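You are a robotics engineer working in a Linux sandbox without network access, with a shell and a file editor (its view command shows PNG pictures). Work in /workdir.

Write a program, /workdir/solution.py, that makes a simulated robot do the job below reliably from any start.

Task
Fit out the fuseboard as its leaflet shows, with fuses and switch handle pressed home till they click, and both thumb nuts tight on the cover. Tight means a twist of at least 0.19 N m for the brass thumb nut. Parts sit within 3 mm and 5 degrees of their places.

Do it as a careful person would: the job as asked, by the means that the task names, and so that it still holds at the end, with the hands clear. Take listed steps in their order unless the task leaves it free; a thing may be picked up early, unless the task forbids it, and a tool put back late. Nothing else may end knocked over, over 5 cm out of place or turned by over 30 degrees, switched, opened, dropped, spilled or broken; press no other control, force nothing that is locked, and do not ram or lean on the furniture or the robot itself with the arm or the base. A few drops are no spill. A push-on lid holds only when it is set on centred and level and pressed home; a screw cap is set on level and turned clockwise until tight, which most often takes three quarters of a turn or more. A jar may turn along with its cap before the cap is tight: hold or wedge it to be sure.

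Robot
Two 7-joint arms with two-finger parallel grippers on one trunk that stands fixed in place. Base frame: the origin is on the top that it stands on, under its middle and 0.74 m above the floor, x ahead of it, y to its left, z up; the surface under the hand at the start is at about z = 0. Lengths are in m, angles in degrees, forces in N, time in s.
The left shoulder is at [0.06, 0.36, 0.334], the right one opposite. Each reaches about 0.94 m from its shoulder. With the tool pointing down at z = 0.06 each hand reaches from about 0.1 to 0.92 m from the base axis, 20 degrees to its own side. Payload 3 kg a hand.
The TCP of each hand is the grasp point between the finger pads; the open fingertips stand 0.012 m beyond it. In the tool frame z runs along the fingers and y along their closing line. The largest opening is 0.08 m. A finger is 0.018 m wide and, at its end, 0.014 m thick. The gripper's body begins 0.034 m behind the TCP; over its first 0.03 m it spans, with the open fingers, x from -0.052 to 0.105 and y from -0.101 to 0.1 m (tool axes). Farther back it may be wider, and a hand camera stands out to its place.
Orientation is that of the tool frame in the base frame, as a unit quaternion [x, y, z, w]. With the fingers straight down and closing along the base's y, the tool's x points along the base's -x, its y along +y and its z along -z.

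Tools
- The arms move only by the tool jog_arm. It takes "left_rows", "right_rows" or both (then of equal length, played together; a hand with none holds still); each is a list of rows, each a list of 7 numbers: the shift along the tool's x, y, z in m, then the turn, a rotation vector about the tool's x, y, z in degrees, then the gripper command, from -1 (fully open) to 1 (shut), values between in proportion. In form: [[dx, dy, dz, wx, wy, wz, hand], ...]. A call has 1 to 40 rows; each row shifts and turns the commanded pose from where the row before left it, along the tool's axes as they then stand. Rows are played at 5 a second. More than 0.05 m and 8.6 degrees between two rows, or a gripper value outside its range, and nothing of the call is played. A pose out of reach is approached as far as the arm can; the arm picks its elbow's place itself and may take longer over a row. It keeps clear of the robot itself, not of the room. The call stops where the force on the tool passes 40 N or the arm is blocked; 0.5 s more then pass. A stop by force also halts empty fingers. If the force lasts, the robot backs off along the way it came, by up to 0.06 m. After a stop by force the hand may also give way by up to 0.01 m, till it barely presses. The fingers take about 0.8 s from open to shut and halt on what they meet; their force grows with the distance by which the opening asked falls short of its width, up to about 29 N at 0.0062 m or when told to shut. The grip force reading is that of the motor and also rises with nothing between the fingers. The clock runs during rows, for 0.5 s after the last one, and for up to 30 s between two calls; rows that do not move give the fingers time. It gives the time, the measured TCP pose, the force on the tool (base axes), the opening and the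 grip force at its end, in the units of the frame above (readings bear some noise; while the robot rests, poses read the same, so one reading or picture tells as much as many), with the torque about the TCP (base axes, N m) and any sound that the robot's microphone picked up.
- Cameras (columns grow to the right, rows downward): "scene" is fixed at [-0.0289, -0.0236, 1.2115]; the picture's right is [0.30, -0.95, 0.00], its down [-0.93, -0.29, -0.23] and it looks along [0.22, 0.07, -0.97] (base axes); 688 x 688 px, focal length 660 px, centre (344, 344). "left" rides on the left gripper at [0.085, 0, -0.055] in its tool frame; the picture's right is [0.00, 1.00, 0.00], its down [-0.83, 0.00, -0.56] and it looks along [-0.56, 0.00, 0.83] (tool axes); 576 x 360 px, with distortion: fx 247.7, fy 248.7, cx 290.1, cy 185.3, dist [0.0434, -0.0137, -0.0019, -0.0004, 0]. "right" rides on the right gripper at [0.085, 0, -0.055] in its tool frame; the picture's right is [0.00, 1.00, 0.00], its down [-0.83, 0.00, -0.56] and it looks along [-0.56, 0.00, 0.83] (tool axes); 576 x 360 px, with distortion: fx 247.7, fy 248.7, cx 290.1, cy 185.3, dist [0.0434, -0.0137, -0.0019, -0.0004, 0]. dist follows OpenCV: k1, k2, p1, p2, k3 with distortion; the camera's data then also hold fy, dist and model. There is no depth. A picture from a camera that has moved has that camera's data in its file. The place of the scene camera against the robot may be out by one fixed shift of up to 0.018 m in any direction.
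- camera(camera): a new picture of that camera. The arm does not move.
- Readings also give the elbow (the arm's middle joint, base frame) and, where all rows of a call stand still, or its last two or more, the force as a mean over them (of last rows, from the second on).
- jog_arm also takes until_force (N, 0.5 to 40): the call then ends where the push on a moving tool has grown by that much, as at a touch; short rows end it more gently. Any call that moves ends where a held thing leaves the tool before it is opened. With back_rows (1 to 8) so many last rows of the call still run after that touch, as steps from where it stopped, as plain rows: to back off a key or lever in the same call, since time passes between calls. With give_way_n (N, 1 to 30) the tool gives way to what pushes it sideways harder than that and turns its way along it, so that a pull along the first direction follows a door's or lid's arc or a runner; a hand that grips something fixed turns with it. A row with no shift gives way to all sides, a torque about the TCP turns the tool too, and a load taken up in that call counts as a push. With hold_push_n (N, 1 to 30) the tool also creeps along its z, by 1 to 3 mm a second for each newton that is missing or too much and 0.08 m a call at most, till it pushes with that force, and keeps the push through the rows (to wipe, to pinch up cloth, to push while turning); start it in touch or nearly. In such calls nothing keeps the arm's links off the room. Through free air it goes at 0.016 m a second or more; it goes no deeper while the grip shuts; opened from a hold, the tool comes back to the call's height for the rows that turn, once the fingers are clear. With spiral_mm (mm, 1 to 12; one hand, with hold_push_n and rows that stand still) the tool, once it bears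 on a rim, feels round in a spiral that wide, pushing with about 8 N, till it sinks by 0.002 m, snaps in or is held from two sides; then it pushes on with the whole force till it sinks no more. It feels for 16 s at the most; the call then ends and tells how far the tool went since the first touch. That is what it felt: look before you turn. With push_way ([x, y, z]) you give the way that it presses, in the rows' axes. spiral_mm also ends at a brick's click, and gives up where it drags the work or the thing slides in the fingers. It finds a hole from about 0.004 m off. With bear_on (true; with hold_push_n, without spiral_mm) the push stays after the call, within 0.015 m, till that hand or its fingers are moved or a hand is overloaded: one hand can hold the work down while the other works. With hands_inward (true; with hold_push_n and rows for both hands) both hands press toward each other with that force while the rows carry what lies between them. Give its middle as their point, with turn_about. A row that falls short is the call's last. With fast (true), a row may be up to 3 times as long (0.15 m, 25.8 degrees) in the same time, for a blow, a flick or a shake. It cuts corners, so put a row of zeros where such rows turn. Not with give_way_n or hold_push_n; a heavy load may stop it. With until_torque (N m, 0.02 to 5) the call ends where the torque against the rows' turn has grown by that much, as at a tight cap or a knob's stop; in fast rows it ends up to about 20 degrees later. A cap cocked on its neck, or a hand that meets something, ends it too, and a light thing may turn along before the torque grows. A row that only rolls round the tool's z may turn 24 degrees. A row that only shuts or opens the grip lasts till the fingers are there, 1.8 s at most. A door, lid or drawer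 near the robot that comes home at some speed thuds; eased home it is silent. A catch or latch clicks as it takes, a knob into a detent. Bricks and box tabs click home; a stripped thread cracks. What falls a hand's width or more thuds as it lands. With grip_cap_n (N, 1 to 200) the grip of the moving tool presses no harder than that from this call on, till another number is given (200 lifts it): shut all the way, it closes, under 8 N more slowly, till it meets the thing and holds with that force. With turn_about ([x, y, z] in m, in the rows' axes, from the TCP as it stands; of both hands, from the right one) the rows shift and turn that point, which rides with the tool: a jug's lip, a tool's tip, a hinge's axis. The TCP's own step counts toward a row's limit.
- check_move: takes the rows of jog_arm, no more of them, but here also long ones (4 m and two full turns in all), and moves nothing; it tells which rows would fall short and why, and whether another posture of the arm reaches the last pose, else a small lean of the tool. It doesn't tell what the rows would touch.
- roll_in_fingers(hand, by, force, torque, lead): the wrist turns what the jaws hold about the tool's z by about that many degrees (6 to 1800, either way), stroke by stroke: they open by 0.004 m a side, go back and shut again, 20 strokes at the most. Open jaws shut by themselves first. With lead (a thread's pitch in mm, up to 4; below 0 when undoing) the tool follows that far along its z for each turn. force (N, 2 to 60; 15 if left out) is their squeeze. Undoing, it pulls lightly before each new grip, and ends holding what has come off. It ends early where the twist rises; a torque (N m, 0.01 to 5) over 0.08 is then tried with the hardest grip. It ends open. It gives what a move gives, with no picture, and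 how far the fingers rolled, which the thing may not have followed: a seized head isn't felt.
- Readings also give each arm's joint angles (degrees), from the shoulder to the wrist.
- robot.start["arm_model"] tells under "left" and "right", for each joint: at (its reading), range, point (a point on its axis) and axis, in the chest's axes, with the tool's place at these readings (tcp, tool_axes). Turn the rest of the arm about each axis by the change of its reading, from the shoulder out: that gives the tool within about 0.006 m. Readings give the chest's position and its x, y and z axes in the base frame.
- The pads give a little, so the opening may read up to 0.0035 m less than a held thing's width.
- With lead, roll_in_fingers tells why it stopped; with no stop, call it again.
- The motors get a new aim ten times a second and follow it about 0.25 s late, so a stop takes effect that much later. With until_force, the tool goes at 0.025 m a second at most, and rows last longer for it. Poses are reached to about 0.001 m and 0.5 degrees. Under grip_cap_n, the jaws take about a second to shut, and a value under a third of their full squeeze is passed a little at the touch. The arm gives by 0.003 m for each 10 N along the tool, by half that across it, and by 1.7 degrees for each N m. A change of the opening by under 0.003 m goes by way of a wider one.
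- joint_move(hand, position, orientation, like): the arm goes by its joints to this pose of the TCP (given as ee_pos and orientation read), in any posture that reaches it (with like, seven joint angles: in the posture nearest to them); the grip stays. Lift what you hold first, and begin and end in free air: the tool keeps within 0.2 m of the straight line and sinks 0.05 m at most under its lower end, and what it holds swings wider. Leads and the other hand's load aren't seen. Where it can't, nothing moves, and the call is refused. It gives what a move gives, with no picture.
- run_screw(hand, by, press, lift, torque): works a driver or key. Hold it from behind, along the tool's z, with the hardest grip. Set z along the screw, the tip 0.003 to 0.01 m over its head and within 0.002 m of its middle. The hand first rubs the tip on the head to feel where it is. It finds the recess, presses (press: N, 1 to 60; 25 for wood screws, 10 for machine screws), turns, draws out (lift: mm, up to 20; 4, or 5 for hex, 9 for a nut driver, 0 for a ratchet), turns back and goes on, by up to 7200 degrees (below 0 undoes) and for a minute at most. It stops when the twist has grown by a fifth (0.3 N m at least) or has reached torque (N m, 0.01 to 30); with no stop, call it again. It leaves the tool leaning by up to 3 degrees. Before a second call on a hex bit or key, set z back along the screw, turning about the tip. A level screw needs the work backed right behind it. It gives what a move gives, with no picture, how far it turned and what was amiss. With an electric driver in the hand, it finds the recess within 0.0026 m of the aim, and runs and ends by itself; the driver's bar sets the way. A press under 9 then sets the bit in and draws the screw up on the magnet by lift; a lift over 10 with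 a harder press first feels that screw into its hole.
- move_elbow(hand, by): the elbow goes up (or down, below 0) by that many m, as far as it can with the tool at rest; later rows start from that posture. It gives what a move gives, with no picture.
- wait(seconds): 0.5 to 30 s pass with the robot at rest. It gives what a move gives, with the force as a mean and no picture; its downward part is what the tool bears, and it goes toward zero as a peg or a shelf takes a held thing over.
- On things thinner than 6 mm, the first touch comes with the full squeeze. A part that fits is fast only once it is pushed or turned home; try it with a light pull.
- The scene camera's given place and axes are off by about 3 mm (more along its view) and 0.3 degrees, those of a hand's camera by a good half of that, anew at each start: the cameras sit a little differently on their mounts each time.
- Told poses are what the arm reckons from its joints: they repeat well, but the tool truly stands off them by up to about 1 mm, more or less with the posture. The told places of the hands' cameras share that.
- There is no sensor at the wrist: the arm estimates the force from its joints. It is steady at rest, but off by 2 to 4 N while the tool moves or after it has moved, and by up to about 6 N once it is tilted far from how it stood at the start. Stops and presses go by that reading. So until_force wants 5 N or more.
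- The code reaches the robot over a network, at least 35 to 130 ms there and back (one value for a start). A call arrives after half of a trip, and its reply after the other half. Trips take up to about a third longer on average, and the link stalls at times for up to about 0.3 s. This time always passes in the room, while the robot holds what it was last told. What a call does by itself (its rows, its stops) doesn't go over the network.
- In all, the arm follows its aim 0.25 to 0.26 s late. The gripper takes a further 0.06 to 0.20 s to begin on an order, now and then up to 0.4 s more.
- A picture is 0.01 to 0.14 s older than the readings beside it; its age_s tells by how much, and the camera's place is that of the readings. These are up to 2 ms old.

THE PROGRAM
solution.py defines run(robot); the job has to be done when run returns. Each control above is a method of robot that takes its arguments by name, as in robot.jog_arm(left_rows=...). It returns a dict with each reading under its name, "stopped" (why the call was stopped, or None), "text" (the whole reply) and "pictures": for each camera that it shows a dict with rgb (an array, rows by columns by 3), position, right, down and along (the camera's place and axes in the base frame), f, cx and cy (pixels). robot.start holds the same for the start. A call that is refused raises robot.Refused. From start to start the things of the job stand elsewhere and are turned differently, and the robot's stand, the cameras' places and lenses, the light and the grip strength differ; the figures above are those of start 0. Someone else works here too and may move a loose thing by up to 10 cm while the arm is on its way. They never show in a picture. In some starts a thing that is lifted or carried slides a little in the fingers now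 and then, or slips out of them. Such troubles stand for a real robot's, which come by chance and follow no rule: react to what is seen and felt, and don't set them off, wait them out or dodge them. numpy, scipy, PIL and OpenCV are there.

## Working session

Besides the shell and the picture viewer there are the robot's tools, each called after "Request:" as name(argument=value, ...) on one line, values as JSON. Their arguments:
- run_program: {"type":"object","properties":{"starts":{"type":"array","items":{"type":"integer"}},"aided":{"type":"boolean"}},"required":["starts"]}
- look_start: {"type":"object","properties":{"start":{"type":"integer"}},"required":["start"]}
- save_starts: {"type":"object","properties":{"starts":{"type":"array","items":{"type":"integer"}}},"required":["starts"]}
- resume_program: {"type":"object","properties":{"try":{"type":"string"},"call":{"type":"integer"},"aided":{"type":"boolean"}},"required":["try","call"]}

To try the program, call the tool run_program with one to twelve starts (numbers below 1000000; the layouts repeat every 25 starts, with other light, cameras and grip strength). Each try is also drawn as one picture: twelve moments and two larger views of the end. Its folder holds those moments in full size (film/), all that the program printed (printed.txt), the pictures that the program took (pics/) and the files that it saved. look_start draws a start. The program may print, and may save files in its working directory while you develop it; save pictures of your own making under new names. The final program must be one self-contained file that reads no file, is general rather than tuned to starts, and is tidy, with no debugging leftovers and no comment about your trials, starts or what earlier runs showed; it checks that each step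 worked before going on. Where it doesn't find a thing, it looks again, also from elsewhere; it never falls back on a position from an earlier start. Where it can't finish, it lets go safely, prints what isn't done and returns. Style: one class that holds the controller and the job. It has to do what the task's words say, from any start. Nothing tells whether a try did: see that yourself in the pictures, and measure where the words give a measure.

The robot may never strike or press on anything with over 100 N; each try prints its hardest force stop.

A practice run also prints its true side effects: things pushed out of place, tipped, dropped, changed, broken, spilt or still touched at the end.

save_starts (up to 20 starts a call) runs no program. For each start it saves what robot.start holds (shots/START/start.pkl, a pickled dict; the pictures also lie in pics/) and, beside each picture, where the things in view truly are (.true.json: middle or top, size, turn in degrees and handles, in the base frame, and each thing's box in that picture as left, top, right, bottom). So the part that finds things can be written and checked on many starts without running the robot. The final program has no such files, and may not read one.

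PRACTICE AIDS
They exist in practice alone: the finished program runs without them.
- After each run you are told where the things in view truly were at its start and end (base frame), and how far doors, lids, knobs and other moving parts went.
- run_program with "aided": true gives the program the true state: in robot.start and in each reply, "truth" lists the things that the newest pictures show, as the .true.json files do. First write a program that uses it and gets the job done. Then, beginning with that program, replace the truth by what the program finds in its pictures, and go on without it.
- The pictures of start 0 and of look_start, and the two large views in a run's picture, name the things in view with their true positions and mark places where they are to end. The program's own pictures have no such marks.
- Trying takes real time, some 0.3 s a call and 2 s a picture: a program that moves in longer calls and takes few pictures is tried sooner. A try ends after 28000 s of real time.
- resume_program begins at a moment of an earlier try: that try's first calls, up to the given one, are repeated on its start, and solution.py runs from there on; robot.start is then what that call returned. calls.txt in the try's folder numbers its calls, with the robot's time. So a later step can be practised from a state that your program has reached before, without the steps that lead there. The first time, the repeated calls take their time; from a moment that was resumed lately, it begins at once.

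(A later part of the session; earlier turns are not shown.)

```bash
cd /workdir; sed -n 790,902p solution.py; sed -n 1800,1935p solution.py
```

```text
def fallen_poses(views, shape, near, screens):
    """Poses in which the cover may lie, one for each of several rolls about its length.

    Swarms of poses close in on those that take in the most smoky paint and the least bare table, with the knob on
    brown paint. Pixels in which the screens hide the table count for nothing.
    """
    rng, body, maps = np.random.default_rng(0), shape.boxes[1], []
    for view in views:
        pixels = np.mgrid[0:view.extent[1] + 1:2, 0:view.extent[0] + 1:2][::-1].reshape(2, -1).T
        bare = in_sight(view, on_level(view, pixels, 0.0), screens).reshape(view.extent[::-1] // 2 + 1)
        smoky, brown, table = (paint_map(view, paint)[::2, ::2] * bare for paint in ("smoky", "brown", "table"))
        maps.append((np.maximum(smoky, brown) - table, brown))
    faces = np.repeat(np.vstack([np.eye(3), -np.eye(3)]), [4, 24, 28] * 2, 0)
    knob = np.array([(x, 0, 57.5) for x in (-24, -12, 0, 12, 24, -36, 36)]) * MM - body[:3, 3]
    rolls, count = turn("x", np.arange(0.0, 181, 22.5))[:, None], 7200
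    swarms = (shift(*rng.normal((*near[:2], 0.03), (0.1, 0.1, 0.01), (count, 3)).T)
              @ turn("z", rng.uniform(0, 360, count)) @ turn("y", rng.normal(0, 10, count)))
    swarms = swarms.reshape(len(rolls), -1, 4, 4) @ rolls
    for spread in np.geomspace(1, 0.07, 32):
        points = np.where(faces != 0, faces, rng.uniform(-1, 1, faces.shape)) * body[4, :3]
        low = apply(swarms, shape.corners - body[:3, 3])[..., 2].min(-1)
        swarms, scores = raised(swarms, np.maximum(-low, 0)), -2 * len(views) * np.maximum(low, 0)
        for view, (tint, brown) in zip(views, maps):
            rays = apply(inverse(swarms), view.told[None, :3, 3]) - points
            areas = abs((rays * faces).sum(-1)) / np.linalg.norm(rays, axis=-1) ** 3
            scores += 0.25 * (areas * sample(tint, project(view, apply(swarms, points)) / 2)).mean(-1)
            scores += sample(brown, project(view, apply(swarms, knob)) / 2) @ ([0.06] * 5 + [-0.15] * 2)
        best = swarms[np.arange(len(rolls))[:, None], np.argsort(-scores)[:, :20]]
        scatter = rng.normal(0, spread, (120, 6)) * [0.025, 0.015, 0.015, 0.12, 0.12, 0.15]
        swarms = np.concatenate([best, best.repeat(6, 1) @ twist(scatter)], 1)
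    return best[:, 0] @ inverse(body[:4])


def find_cover(views, cover, hunches, known):
    """Gives the cover the pose that the pictures bear out best, lying on the table or leaning on something."""
    shape, screens, found = cover.shape, boxes_of(known), []
    for pose in [*hunches, *fallen_poses(views, shape, cover.last, screens)]:
        for roll in (0.0, -12.0, 12.0):
            rolled = pose @ shift(*shape.centre) @ turn("x", roll) @ shift(*-shape.centre)
            fitted = fit_edges(views, shape, rolled, [5] * 6, screens, (5, 4, 3, 2, 2))
            found.append((agreement(views, cover, fitted, screens)[0], fitted))
    best = max(found, key=lambda entry: entry[0])[1]
    for rest, about in product(shape.rests, (0, 180)):
        pose = shift(*centre_of(cover, best)[:2]) @ turn("z", heading(best) + about)
        pose = settle(views, cover, pose @ shift(*-centre_of(cover, rest)[:2]) @ rest, screens)[1]
        found.append((1.15 * agreement(views, cover, pose, screens)[0], pose))
    cover.score, pose = max(found, key=lambda entry: entry[0])
    cover.pose = pose if cover.score > FAINT_MATCH else None


def read_label(views, board):
    """The colour that the board's label gives for each way; None while a dot has not been in sight."""
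    order = []
    for dot in apply(board.pose, DOTS * MM):
        showing = [view for view in views if in_sight(view, dot[None], boxes_of([board]))[0]]
        if not showing:
            return None
        view = min(showing, key=lambda view: np.linalg.norm(view.told[:3, 3] - dot))
        pixels = project(view, dot + rim(1.5, 1.5, 1.5, 0))
        hue, saturation, _ = cv2.cvtColor(sample(view.image, pixels).mean(0)[None, None], cv2.COLOR_RGB2HSV)[0, 0]
        order.append("white" if saturation < 0.25 else min(
            ("red", "yellow", "green", "blue"), key=lambda paint: abs((PAINTS[paint][0] - hue + 180) % 360 - 180)))
    return order


def shading(view, pixels):
    """How the brightness changes within pairs of pixels, as a unit vector to compare with others."""
    ends = np.log(sample(view.image, pixels).sum(-1) + 0.2)
    return unit(np.tanh(4 * (ends[..., 0] - ends[..., 1])))


def surface_of(view, shape, pose):
    """Pairs of neighbouring points on the faces that a thing shows, and the shading that it has there."""
    eye, pixels = camera_pose(view)[:3, 3], project(view, apply(pose, shape.corners))
    low, high = np.maximum(pixels.min(0), 0), np.minimum(pixels.max(0), view.extent)
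    grid = np.mgrid[low[0]:high[0]:2, low[1]:high[1]:2].transpose(1, 2, 0)
    rays = np.column_stack([cv2.undistortPoints(grid.reshape(-1, 1, 2), view.lens, view.bend)[:, 0],
                            np.ones(grid.size // 2)]) @ camera_pose(view)[:3, :3].T
    depths = np.minimum(crossings(eye, eye + rays, moved(pose, shape.boxes[shape.coloured])).min(0), 1)
    points = eye + rays * depths[:, None]
    shown = ((depths < 1) & in_sight(view, points)).reshape(grid.shape[:2])
    index = np.where(cv2.erode(shown.astype(np.uint8), np.ones((5, 5))), np.arange(shown.size).reshape(shown.shape), -1)
    pairs = np.hstack([[index[1:].ravel(), index[:-1].ravel()], [index[:, 1:].ravel(), index[:, :-1].ravel()]]).T
    points = points[pairs[pairs.min(1) >= 0]]
    return SimpleNamespace(points=apply(inverse(pose), points), shading=shading(view, project(view, points)))


def fit_hold(view, shape, hold):
    """Where a thing sits in the fingers, given about where, and how it is turned."""
    return inverse(view.tool) @ fit_edges([view], shape, view.tool @ hold, [1, 0.5, 1, 0.02, 0.02, 0.02], NOTHING,
                                          (4, 3, 2, 2), view.tool[:3, :3])


def slide_in_fingers(view, thing):
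    """How a held thing has slid and swung since its surface was noted, and how well that explains the picture."""
    swings = [0, *np.outer([2, 4, 7, 11, 16, 24], [1, -1]).ravel()]
    x, z, swing = np.array(list(product(range(-12, 13), range(-8, 17), swings))).T
    tool, slides = view.tool, shift(x * MM, 0, z * MM) @ turn("y", swing)
    edges = outline(view, thing.shape, tool @ thing.hold, NOTHING)
    pixels = project(view, apply(tool @ slides @ inverse(tool), edges.points))
    inner, outer = (sample(view.image, pixels + side * edges.normals) for side in (-1.5, 1.5))
    contrast = ((inner - outer) ** 2).sum(-1) * ((pixels > 0) & (pixels < view.extent)).all(-1)
    scores = np.average(contrast / (contrast + 0.15 ** 2), 1, edges.lengths * (1 + edges.bounds))
    scores += 0.04 * (swing == 0) + 0.04 * (abs(x) + abs(z) + abs(swing) == 0) - 0.003 * np.hypot(x, z)
    likely = np.argsort(-scores - (swing == 0) * (np.hypot(x, z) < 1.5))[:250]
    points = apply(tool @ slides[likely] @ thing.hold, thing.surface.points.reshape(-1, 3))
    pairs = project(view, points).reshape(len(likely), len(thing.surface.points), 2, 2)
    alike = shading(view, pairs) @ thing.surface.shading
    best = (scores[likely] + alike).argmax()
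    return slides[likely[best]], alike[best]

                    self.lose(thing, centre_of(thing))
                self.failed.clear()
            elif self.carry_out(plan, seat):
                return plan.thing
        raise RuntimeError(f"the {paint} {kind} can't be seated")

    def reach_for_nut(self, nut):
        """Brings a hand above a nut on its stud; gives the hand, its way down and how far it can roll each way.

        A hand that has failed to get a nut tight gives way to the other one.
        """
        ways, swings = [], np.arange(12.0, 109, 12)
        for hand, yaw in product(HANDS, np.arange(0.0, 360, 30)):
            pose, obstacles = pointing_down((*nut.pose[:2, 3], NUT_GRIP), yaw), self.obstacles(hand, nut)
            way = self.descent(hand, pose, 0.03, NUT_OPENING, NOTHING, obstacles)
            if way:
                rolled = way.lowest + np.radians(np.outer(np.outer(swings, [1, -1]), np.arange(7) == 6))
                low, high = self.arms[hand].limits[6] + [0.3, -0.3]
                free = (self.room(hand, rolled, NUT_OPENING, NOTHING, obstacles) > 3 * MM)
                free &= (low < rolled[:, 6]) & (rolled[:, 6] < high)
                swing = 12 * np.cumprod(free.reshape(-1, 2).all(1)).sum()
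                if swing:
                    cost = way.cost + 108 / swing + 0.3 * self.is_parked(hand) + 20 * self.failures[hand]
                    ways.append((cost, hand, way, swing))
        for _, hand, way, swing in sorted(ways, key=lambda entry: entry[0]):
            self.make_way_for(hand)
            self.grip(hand, NUT_OPENING)
            sweep_poses = [way.pose @ turn("z", degrees) for degrees in (-swing, 0, swing)]
            if self.travel(hand, way.posture) and self.in_reach(hand, [way.low, way.pose, *sweep_poses]):
                return hand, way, swing
        raise RuntimeError("a thumb nut is out of reach")

    def feels_tight(self, hand):
        """Shuts the open fingers on the nut and turns it slowly; True where the twist rises to that of a tight nut."""
        self.openings[hand], steps = 0.0, (0, 6, 6, 6, 6)
        rows = [[0] * 5 + [step, self.command(hand)] for step in steps]
        self.jog(hand, rows, self.aims[hand] @ turn("z", sum(steps)), until_torque=NUT_TWIST)
        return "the torque grew" in str(self.readings["stopped"])

    def bears_twist(self, hand):
        """Opens the fingers with the arm at rest; True where that takes the twist of a tight nut off the wrist."""
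        twisted = self.readings[hand + "_wrist_torque"][2]
        self.grip(hand, NUT_OPENING)
        return twisted - self.readings[hand + "_wrist_torque"][2] > NUT_TWIST

    def tighten(self, nut):
        """Runs a nut down its stud stroke by stroke, till the fingers slip round it and its twist is felt twice.

        The twist peaks as the fingers ride over a ridge, one every 30 degrees, so the last strokes vary in length.
        """
        for _ in range(3):
            hand, way, swing = self.reach_for_nut(nut)
            self.glide(hand, way.low)
            board = self.measure_board(self.look(hand))
            if board is not None:
                break
            self.withdraw(hand, way)
            self.find_board_again(hand)
        else:
            raise RuntimeError("the fuseboard can't be made out")
        self.move_board(board)
        middle, felt = frame(way.pose[:3, :3], (*(board @ nut.seat)[:2, 3], NUT_GRIP)), 0
        self.glide(hand, middle, step=0.01, until_force=9, grip_cap_n=NUT_SQUEEZE)
        most, short = max(nut.turned, NUT_TURNS) + 2200, 0
        while felt < 2 and nut.seat is not None and nut.turned < most:
            if not self.roll(hand, NUT_OPENING, middle, -swing):
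                self.glide(hand, middle @ turn("z", -swing))
            is_down = nut.turned > NUT_TURNS
            rises = is_down and self.feels_tight(hand)
            self.roll(hand, 0.0, middle, swing - short % min(swing, 30), pause=1)
            nut.turned += 2 * swing
            if abs(self.width(hand) - nut.shape.size[0]) > 4 * MM:
                self.lose(nut, middle[:3, 3])
            elif is_down:
                bears = self.bears_twist(hand)
                felt, short = felt + (rises or bears), short + 9 * (not bears)
        self.roll(hand, NUT_OPENING, middle, 0)
        self.withdraw(hand, way)
        self.failures[hand] += felt < 2 and nut.seat is not None
        return felt == 2 and nut.seat is not None

    def fasten(self, x):
        """Sets a nut on the stud at x and tightens it; True once it is tight."""
        for _ in range(4):
            on_stud = [thing for thing in self.things
                       if thing.seat is not None and apart(thing.seat, seat_for("nut", x)) < 1 * MM]
            if self.tighten(on_stud[0] if on_stud else self.install("nut", x)):
                return True
        return False

    def free_nuts(self):
        """Shifts to a free spot each nut that couldn't be got at any more with the cover on."""
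        seat = seat_for("nut", STUDS[1])
        for nut in [thing for thing in self.things if thing.kind == "nut"]:
            self.failed.clear()
            for _ in range(4):
                self.search([nut])
                lying, self.cover.pose = self.cover.pose, self.board.pose @ seat_for(*STEPS["the cover"])
                hemmed_in = self.plan_next_move([nut], seat) is None
                self.cover.pose = lying
                plan = self.plan_next_move([nut], seat, stages=[2]) if hemmed_in else None
                if plan is None:
                    break
                self.carry_out(plan, seat)

    def work(self):
        """Does the job step by step; a step stays on the list till it is seen or felt to be done."""
        if not self.colours:
            self.survey()
        for name, (kind, x) in list(self.to_do.items()):
            if kind == "cover":
                self.free_nuts()
            if self.fasten(x) if kind == "nut" else self.install(kind, x):
                del self.to_do[name]

    def stand_clear(self):
        """Puts down whatever is still in the fingers and takes both arms out to the sides."""
        for hand in HANDS:
            self.empty(hand)
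            self.grip(hand, self.width(hand) + 0.012)
        for hand in HANDS * 2:
            self.park(hand)


def run(robot):
    fitter = Fitter(robot)
    for _ in range(2):
        for phase in (fitter.work, fitter.stand_clear):
            try:
                phase()
            except Exception as trouble:
                print(f"Held up: {trouble}")
        if not fitter.to_do:
            print("The fuseboard is fitted out.")
            return
    print("Not done: " + ", ".join(fitter.to_do) + ".")
```

```bash
cd /workdir; cat dev/tail.py | head -150; for d in runs/02[5-9]_* runs/03*; do echo $d $(ls $d/*.pkl 2>/dev/null | wc -l) $(wc -l < $d/log.txt 2>/dev/null); done; ls -t tmp/*.py | head -20
```

```text
# ================================================================ DEV ONLY
import os, pickle, time, traceback, functools, base64, zlib
np.set_printoptions(precision=4, suppress=True, linewidth=200)
_LOG = open("log.txt", "w")
_S = SimpleNamespace(n=0, depth=0, last=None, truth=None)
def L(*a):
    print("  " * _S.depth + " ".join(str(x) for x in a), file=_LOG, flush=True)
def P(pose):
    if pose is None: return "None"
    return "(%.1f %.1f %.1f y%.1f l%.1f)" % (*pose[:3, 3] * 1e3, heading(pose), lean(pose))
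def show(v):
    if isinstance(v, np.ndarray) and v.shape == (4, 4): return P(v)
    if isinstance(v, np.ndarray): return str(v.round(3)) if v.size < 8 else "arr%s" % (v.shape,)
    if isinstance(v, SimpleNamespace):
        if hasattr(v, "kind"): return "<%s %s %s %.2f>" % (v.paint, v.kind, P(v.pose), v.score)
        if hasattr(v, "pick"): return "<plan %s c%.1f pick%s hold%s open %.1f to%s>" % (v.hand + ("" if v.direct else "DETOUR"), v.cost, P(v.pick.pose), P(v.hold), v.opening * 1e3, P(v.target))
        if hasattr(v, "hover"): return "<way %s>" % P(v.pose)
        return "<ns>"
    if isinstance(v, (list, tuple)): return "[%s]" % (", ".join(map(show, v)) if len(v) < 4 else len(v))
    if isinstance(v, float): return "%.4g" % v
    return str(v)
class Logged:
    def __init__(s, robot):
        s._r = robot; s.start = robot.start; s.Refused = robot.Refused; _S.last = robot.start
    def __getattr__(s, name):
        def call(**k):
            try: r = getattr(s._r, name)(**k)
            except s.Refused as e:
                L("REFUSED", name, str(e)[:200], np.round(k.get("like", 0))); raise
            _S.n += 1
            if name == "camera":
                h = k["camera"]; d = dict(r["pictures"][h]); d["cam"] = h; d["truth"] = _S.truth = r.get("truth")
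                d["read"] = {a: b for a, b in _S.last.items() if a not in ("pictures", "truth")}
                pickle.dump(d, open("p%04d.pkl" % _S.n, "wb")); L("#%d" % _S.n, "camera", h)
            elif name == "check_move":
                if "every row" not in r["text"]: L("#%d" % _S.n, "check", r["text"][:200].replace("\n", " "))
            else:
                _S.last = r
                h = k.get("hand") or ("left" if "left_rows" in k else "right")
                pose = frame(Rotation.from_quat(r[h + "_orientation"]).as_matrix(), r[h + "_ee_pos"])
                L("#%d" % _S.n, "t%.0f" % r["clock"], name[:5], h[0], len(k.get(h + "_rows", [])) or "", "uf%s" % k["until_force"] if "until_force" in k else "", P(pose),
                  "F", r[h + "_wrist_force"], "Tz", r[h + "_wrist_torque"][2], "w%.1f" % (r[h + "_width"] * 1e3), "g%.0f" % r[h + "_finger_force"], *([np.round(r[h + "_joint angles"]).astype(int).tolist(), "off%.0f" % abs(np.subtract(r[h + "_joint angles"], k["like"])).max()] if "like" in k else []), *(["STOP", r["stopped"][:110]] if r["stopped"] else []), *(["HEARD", r["heard"]] if r.get("heard") else []))
            return r
        return call
def _trace(name, after=None):
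    fn = getattr(Fitter, name)
    @functools.wraps(fn)
    def wrapped(self, *a, **k):
        L(">", name, *map(show, a)); _S.depth += 1; t = time.process_time()
        try: r = fn(self, *a, **k)
        finally: _S.depth -= 1
        L("<", name, show(r), "%.1fs" % (time.process_time() - t) if time.process_time() - t > 1 else "", after(self, r, *a) if after else "")
        return r
    setattr(Fitter, name, wrapped)
def truth_err(thing, pose):
    c = centre_of(thing, pose)
    ts = [t for t in _S.truth or [] if "size" in t and thing.kind in t["name"]]
    if not ts: return ""
    t = min(ts, key=lambda t: np.linalg.norm(c - t["centre"]))
    return "TRUE err %s yaw %s tilt %s z %s" % (((c - t["centre"]) * 1e3).round(1), t.get("yaw"), t.get("tilt"), t.get("foot_top_z"))
def _things(self, r, *a):
    for t in self.things: L("   ", show(t), "seated" * (t.seat is not None))
    for h in HANDS: L("    mount", h, self.mounts[h].error[:3, 3] * 1e3, Rotation.from_matrix(self.mounts[h].error[:3, :3]).as_rotvec(degrees=True))
    return ""
def _load(self, r, hand):
    t = self.loads[hand]
    return "hold %s score %.2f %s" % (P(t.hold), t.score, truth_err(t, self.tool(hand) @ t.hold))
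for _n, _a in dict(survey=_things, plan_next_move=None, feel_for_seat=None, feels_tight=None, bears_twist=None, free_nuts=None, way_to=None, fetch=None, set_down=None, put_aside=None, press_home=None, insert=None,
                   is_seated=lambda s, r, h, t, f, v: show(t) + truth_err(t, s.board.pose @ f), measure_load=_load,
                   measure_board=lambda s, r, v: "score %.2f" % s.board.score, find_board_again=None, install=None, tighten=None, reach_for_nut=None, stand_clear=None).items():
    if hasattr(Fitter, _n): _trace(_n, _a)
_observe = Fitter.observe
def observe(self, views, *a, **k):
    before = [(t.pose, t.score) for t in self.things]; t0 = time.process_time()
    r = _observe(self, views, *a, **k)
    for t, (p, sc) in zip(self.things, before):
        if t.pose is not p:
            L("  obs", show(t), "" if p is None or t.pose is None else "moved %.1f %.1f" % (apart(p, t.pose) * 1e3, angle(p, t.pose)), "NEW" * (p is None), "LOST" * (t.pose is None))
    if time.process_time() - t0 > 1.5: L("  observe took %.1f" % (time.process_time() - t0))
    return r
Fitter.observe = observe
_look_round = Fitter.look_round
def look_round(self, *a):
    L("LOOKROUND"); return _look_round(self, *a)
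Fitter.look_round = look_round
_travel = Fitter.travel
def travel(self, hand, goal):
    r = _travel(self, hand, goal)
    if not r: L("TRAVEL FAILED", hand, np.degrees(goal).round(0), "from", np.degrees(self.posture(hand)).round(0))
    return r
Fitter.travel = travel
def dump_state(self):
    d = {k: v for k, v in self.__dict__.items() if k not in ("robot", "readings", "memo")}
    shapes = [t.shape for t in self.things]
    for t in self.things: t.shape = None
    pickle.dump(d, open("ck%04d.pkl" % _S.n, "wb"))
    for t, s in zip(self.things, shapes): t.shape = s
    L("CHECKPOINT", _S.n)
for _n in ("install", "tighten", "free_nuts"):
    def _ck(fn):
        def wrapped(self, *a, **k):
            dump_state(self); return fn(self, *a, **k)
        return wrapped
    if hasattr(Fitter, _n): setattr(Fitter, _n, _ck(getattr(Fitter, _n)))
def restore(robot, blob, n):
    f = Fitter.__new__(Fitter); f.__dict__.update(pickle.loads(zlib.decompress(base64.b64decode(blob))))
    f.robot, f.readings, f.memo = robot, robot.start, {}; _S.n = n
    for t in f.things: t.shape = SHAPES[t.kind]
    return f
_run = run
def run(robot):
    robot = Logged(robot); L(os.getcwd())
    try:
        if "experiment" in globals(): experiment(robot)
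        elif "BLOB" in globals():
            f = restore(robot, BLOB, BLOB_N); f.work(); f.stand_clear(); print(f.to_do)
        else: _run(robot)
    except Exception:
        L(traceback.format_exc()); print(traceback.format_exc()[-700:])
    print("calls", _S.n, "clock", _S.last["clock"], "cpu %.0f" % time.process_time())
runs/025_start20 0 17
runs/026_start20 0 20
runs/027_start27 164 1250
runs/027_start29 150 1163
runs/027_start33 152 1152
runs/027_start38 170 1330
runs/027_start42 204 1494
runs/028_start51 170 1637
runs/028_start53 155 1225
runs/028_start66 155 1210
runs/028_start69 176 1333
runs/028_start71 51 370
runs/028_start72 154 1201
runs/029_start42 0 20
runs/030_start42 0 20
runs/031_start42 0 19
runs/032_start51 0 6
runs/033_start51 0 11
runs/034_start51 0 12
runs/035_start57 0
runs/035_start68 0
runs/035_start76 0
runs/035_start88 0
runs/035_start96 0
runs/036_start72 8 37
runs/037_start72 10 40
runs/038_start72 8 36
runs/039_start72 11 37
tmp/t31.py
tmp/final_v1.py
tmp/t30.py
tmp/t29.py
tmp/t28.py
tmp/t27.py
tmp/e41.py
tmp/t26.py
tmp/e40.py
tmp/t25.py
tmp/t24.py
tmp/t23.py
tmp/t22.py
tmp/t21.py
tmp/t20.py
tmp/t19.py
tmp/e5.py
tmp/t18.py
tmp/e4.py
tmp/e_old.pybash: runs/035_start57/log.txt: No such file or directory
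bash: runs/035_start68/log.txt: No such file or directory
bash: runs/035_start76/log.txt: No such file or directory
bash: runs/035_start88/log.txt: No such file or directory
bash: runs/035_start96/log.txt: No such file or directory
```

```bash
cd /workdir; grep -n -i "load\|hold" runs/027_start33/log.txt | head -70
```

```text
88:  < plan_next_move <plan right c1.8 pick(538.7 -210.8 18.4 y177.5 l180.0) hold(-0.0 0.0 18.5 y-0.0 l180.0) open 63.2 to(326.8 257.7 58.5 y93.0 l0.0)>  
89:  > fetch <red shield (538.7 -210.8 -0.1 y177.5 l0.0) 0.68> <plan right c1.8 pick(538.7 -210.8 18.4 y177.5 l180.0) hold(-0.0 0.0 18.5 y-0.0 l180.0) open 63.2 to(326.8 257.7 58.5 y93.0 l0.0)>
113:    > measure_load right
115:    < measure_load <ns>  hold (-0.4 0.0 18.4 y-0.0 l179.7) score 0.68 TRUE err [-0.7 -0.3  0. ] yaw 93.0 tilt 0 z [0.167, 0.183]
119:    > measure_load right
121:    < measure_load <ns>  hold (-0.4 0.0 18.4 y-0.0 l179.7) score 0.53 TRUE err [-0.8 -0.4  0.2] yaw 93.0 tilt 0 z [0.079, 0.095]
142:  < plan_next_move <plan right c2.1 pick(535.8 -2.6 20.0 y127.9 l170.0) hold(1.4 -0.0 19.9 y0.0 l170.0) open 63.2 to(328.8 224.7 58.5 y-87.0 l0.0)>  
143:  > fetch <blue shield (537.1 -4.3 0.2 y127.9 l0.0) 0.71> <plan right c2.1 pick(535.8 -2.6 20.0 y127.9 l170.0) hold(1.4 -0.0 19.9 y0.0 l170.0) open 63.2 to(328.8 224.7 58.5 y-87.0 l0.0)>
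161:    > measure_load right
163:    < measure_load <ns>  hold (1.7 -0.0 19.8 y0.2 l169.7) score 0.71 TRUE err [-0.2  0.2  0.6] yaw 93.0 tilt 0 z [0.165, 0.181]
167:    > measure_load right
169:    < measure_load <ns>  hold (1.7 -0.0 19.8 y0.2 l169.7) score 0.76 TRUE err [-0.6  1.2  0.7] yaw 93.0 tilt 0 z [0.079, 0.095]
190:  < plan_next_move <plan right c1.9 pick(340.7 -152.1 20.6 y176.2 l170.0) hold(-2.9 0.0 19.9 y-180.0 l170.0) open 63.2 to(330.3 193.8 58.5 y93.1 l0.0)> 1.1s 
191:  > fetch <white shield (340.1 -152.0 0.5 y-3.8 l0.0) 0.85> <plan right c1.9 pick(340.7 -152.1 20.6 y176.2 l170.0) hold(-2.9 0.0 19.9 y-180.0 l170.0) open 63.2 to(330.3 193.8 58.5 y93.1 l0.0)>
211:    > measure_load right
213:    < measure_load <ns>  hold (-3.1 -0.0 19.8 y180.0 l169.9) score 0.79 TRUE err [-0.3  0.1  0.6] yaw -87.0 tilt 0 z [0.164, 0.181]
217:    > measure_load right
219:    < measure_load <ns>  hold (-3.1 -0.0 19.8 y180.0 l169.9) score 0.81 TRUE err [-0.2  1.   1. ] yaw -87.0 tilt 0 z [0.079, 0.096]
240:  < plan_next_move <plan right c1.6 pick(417.8 -165.3 18.4 y-127.4 l180.0) hold(0.0 0.0 18.5 y-180.0 l180.0) open 63.2 to(332.1 162.3 58.5 y93.0 l0.0)>  
241:  > fetch <green shield (417.8 -165.3 -0.1 y52.6 l0.0) 0.75> <plan right c1.6 pick(417.8 -165.3 18.4 y-127.4 l180.0) hold(0.0 0.0 18.5 y-180.0 l180.0) open 63.2 to(332.1 162.3 58.5 y93.0 l0.0)>
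259:    > measure_load right
261:    < measure_load <ns>  hold (-0.4 -0.1 18.2 y-179.8 l179.9) score 0.66 TRUE err [-0.7  0.8 -0.2] yaw -87.0 tilt 0 z [0.166, 0.182]
265:    > measure_load right
267:    < measure_load <ns>  hold (-0.4 -0.1 18.2 y-179.8 l179.9) score 0.67 TRUE err [-0.6  0.8  0.4] yaw -87.0 tilt 0 z [0.079, 0.095]
288:  < plan_next_move <plan right c3.8 pick(155.9 95.7 20.7 y135.8 l152.0) hold(-6.8 -0.0 19.1 y-0.0 l152.0) open 63.2 to(333.6 130.2 58.5 y-87.0 l0.0)> 1.6s 
289:  > fetch <white shield (153.8 97.7 0.7 y135.8 l0.0) 0.85> <plan right c3.8 pick(155.9 95.7 20.7 y135.8 l152.0) hold(-6.8 -0.0 19.1 y-0.0 l152.0) open 63.2 to(333.6 130.2 58.5 y-87.0 l0.0)>
308:    > measure_load right
310:    < measure_load <ns>  hold (-6.6 -0.0 18.9 y-0.1 l152.0) score 0.37 TRUE err [-0.8  0.7  0.8] yaw -87.0 tilt 0 z [0.164, 0.18]
314:    > measure_load right
316:    < measure_load <ns>  hold (-6.6 -0.0 18.9 y-0.1 l152.0) score 0.77 TRUE err [0.  0.5 0.5] yaw -87.0 tilt 0 z [0.078, 0.094]
337:  < plan_next_move <plan right c1.5 pick(490.4 -345.3 19.1 y-139.6 l180.0) hold(0.0 0.0 18.5 y180.0 l180.0) open 63.2 to(335.2 98.2 58.5 y93.0 l0.0)>  
338:  > fetch <yellow shield (490.4 -345.3 0.6 y40.4 l0.0) 0.76> <plan right c1.5 pick(490.4 -345.3 19.1 y-139.6 l180.0) hold(0.0 0.0 18.5 y180.0 l180.0) open 63.2 to(335.2 98.2 58.5 y93.0 l0.0)>
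349:  < plan_next_move <plan right c1.7 pick(467.9 -383.5 19.0 y-145.1 l180.0) hold(0.0 0.0 18.5 y180.0 l180.0) open 63.2 to(335.2 98.2 58.5 y93.0 l0.0)>  
350:  > fetch <yellow shield (467.9 -383.5 0.5 y34.9 l0.0) 0.86> <plan right c1.7 pick(467.9 -383.5 19.0 y-145.1 l180.0) hold(0.0 0.0 18.5 y180.0 l180.0) open 63.2 to(335.2 98.2 58.5 y93.0 l0.0)>
358:  < plan_next_move <plan right c1.8 pick(463.9 -390.1 20.2 y-143.9 l170.0) hold(-2.9 0.0 19.9 y-180.0 l170.0) open 63.2 to(335.2 98.2 58.5 y93.0 l0.0)>  
359:  > fetch <yellow shield (463.4 -390.4 0.1 y36.1 l0.0) 0.83> <plan right c1.8 pick(463.9 -390.1 20.2 y-143.9 l170.0) hold(-2.9 0.0 19.9 y-180.0 l170.0) open 63.2 to(335.2 98.2 58.5 y93.0 l0.0)>
377:    > measure_load right
379:    < measure_load <ns>  hold (-2.7 -0.0 19.2 y-179.9 l170.0) score 0.75 TRUE err [-0.2  0.8  0.6] yaw 93.0 tilt 0 z [0.165, 0.181]
383:    > measure_load right
385:    < measure_load <ns>  hold (-2.7 -0.0 19.2 y-179.9 l170.0) score 0.66 TRUE err [-0.4  1.   1.6] yaw 93.0 tilt 0 z [0.078, 0.095]
406:  < plan_next_move <plan leftDETOUR c7.7 pick(115.7 482.3 38.9 y-92.9 l132.0) hold(-26.3 0.0 28.7 y-90.0 l132.0) open 44.9 to(375.0 -175.0 0.0 y-68.9 l0.0)> 16.7s 
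407:  > fetch <red carrier (117.0 478.9 0.1 y21.1 l0.0) 0.68> <plan leftDETOUR c7.7 pick(115.7 482.3 38.9 y-92.9 l132.0) hold(-26.3 0.0 28.7 y-90.0 l132.0) open 44.9 to(375.0 -175.0 0.0 y-68.9 l0.0)>
431:    > measure_load left
433:    < measure_load <ns>  hold (-26.0 0.4 27.6 y-90.0 l132.1) score 0.95 TRUE err [-0.3  1.  -0.4] yaw 111.0 tilt 0 z [0.147, 0.186]
435:    > measure_load left
437:    < measure_load <ns>  hold (-26.0 0.4 27.6 y-90.0 l132.1) score 0.95 TRUE err [-0.3  0.6  0.4] yaw 111.0 tilt 1 z [0.03, 0.069]
447:  < plan_next_move <plan right c1.7 pick(374.7 -174.3 36.9 y-69.4 l180.0) hold(-0.0 -0.0 36.9 y-0.0 l180.0) open 51.7 to(326.8 257.9 63.7 y-87.0 l0.0)> 1.1s 
448:  > fetch <red carrier (374.7 -174.3 -0.0 y-69.4 l0.0) 0.82> <plan right c1.7 pick(374.7 -174.3 36.9 y-69.4 l180.0) hold(-0.0 -0.0 36.9 y-0.0 l180.0) open 51.7 to(326.8 257.9 63.7 y-87.0 l0.0)>
469:    > measure_load right
471:    < measure_load <ns>  hold (-0.3 0.0 36.5 y-0.1 l179.9) score 0.70 TRUE err [-0.1  0.6  0.9] yaw 93.0 tilt 0 z [0.148, 0.187]
475:    > measure_load right
477:    < measure_load <ns>  hold (-0.3 0.0 36.5 y-0.1 l179.9) score 0.71 TRUE err [-1.   0.3  0.9] yaw 93.0 tilt 0 z [0.083, 0.122]
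501:  < plan_next_move <plan right c0.4 pick(510.7 276.9 36.8 y28.1 l180.0) hold(0.0 -0.0 36.9 y0.0 l180.0) open 51.7 to(328.3 226.0 63.7 y-86.9 l0.0)>  
502:  > fetch <blue carrier (510.7 276.9 -0.1 y28.1 l0.0) 0.76> <plan right c0.4 pick(510.7 276.9 36.8 y28.1 l180.0) hold(0.0 -0.0 36.9 y0.0 l180.0) open 51.7 to(328.3 226.0 63.7 y-86.9 l0.0)>
524:    > measure_load right
526:    < measure_load <ns>  hold (0.0 -0.0 36.5 y0.1 l179.9) score 0.53 TRUE err [-0.6  0.9  0.2] yaw 93.0 tilt 0 z [0.148, 0.187]
530:    > measure_load right
532:    < measure_load <ns>  hold (0.0 -0.0 36.5 y0.1 l179.9) score 0.47 TRUE err [-0.7  0.4  0.3] yaw 93.0 tilt 0 z [0.082, 0.121]
556:  < plan_next_move <plan left c1.6 pick(495.9 518.6 38.5 y-135.4 l170.0) hold(-5.1 -0.0 38.0 y180.0 l170.0) open 51.7 to(330.0 193.7 63.7 y-86.8 l0.0)>  
557:  > fetch <white carrier (494.8 517.5 0.2 y44.6 l0.0) 0.61> <plan left c1.6 pick(495.9 518.6 38.5 y-135.4 l170.0) hold(-5.1 -0.0 38.0 y180.0 l170.0) open 51.7 to(330.0 193.7 63.7 y-86.8 l0.0)>
581:    > measure_load left
583:    < measure_load <ns>  hold (-5.8 0.3 37.7 y180.0 l170.0) score 0.83 TRUE err [ 0.   0.1 -0.4] yaw -87.0 tilt 0 z [0.146, 0.185]
587:    > measure_load left
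589:    < measure_load <ns>  hold (-5.8 0.3 37.7 y180.0 l170.0) score 0.80 TRUE err [-0.3  0.3  0.4] yaw -87.0 tilt 0 z [0.082, 0.121]
613:  < plan_next_move <plan leftDETOUR c3.6 pick(76.2 563.9 38.8 y128.2 l147.0) hold(19.0 0.0 33.7 y90.0 l147.0) open 28.8 to(375.0 -175.0 0.0 y-60.0 l0.0)> 4.0s 
614:  > fetch <green carrier (77.7 562.0 0.2 y38.2 l0.0) 0.68> <plan leftDETOUR c3.6 pick(76.2 563.9 38.8 y128.2 l147.0) hold(19.0 0.0 33.7 y90.0 l147.0) open 28.8 to(375.0 -175.0 0.0 y-60.0 l0.0)>
634:    > measure_load left
636:    < measure_load <ns>  hold (18.9 0.2 30.3 y90.1 l150.9) score 0.37 TRUE err [1.1 0.7 1.6] yaw 120.0 tilt 0 z [0.148, 0.187]
638:    > measure_load left
640:    < measure_load <ns>  hold (18.4 0.2 30.9 y90.1 l150.9) score 0.41 TRUE err [0.6 1.1 1.7] yaw 120.0 tilt 4 z [0.028, 0.069]
```

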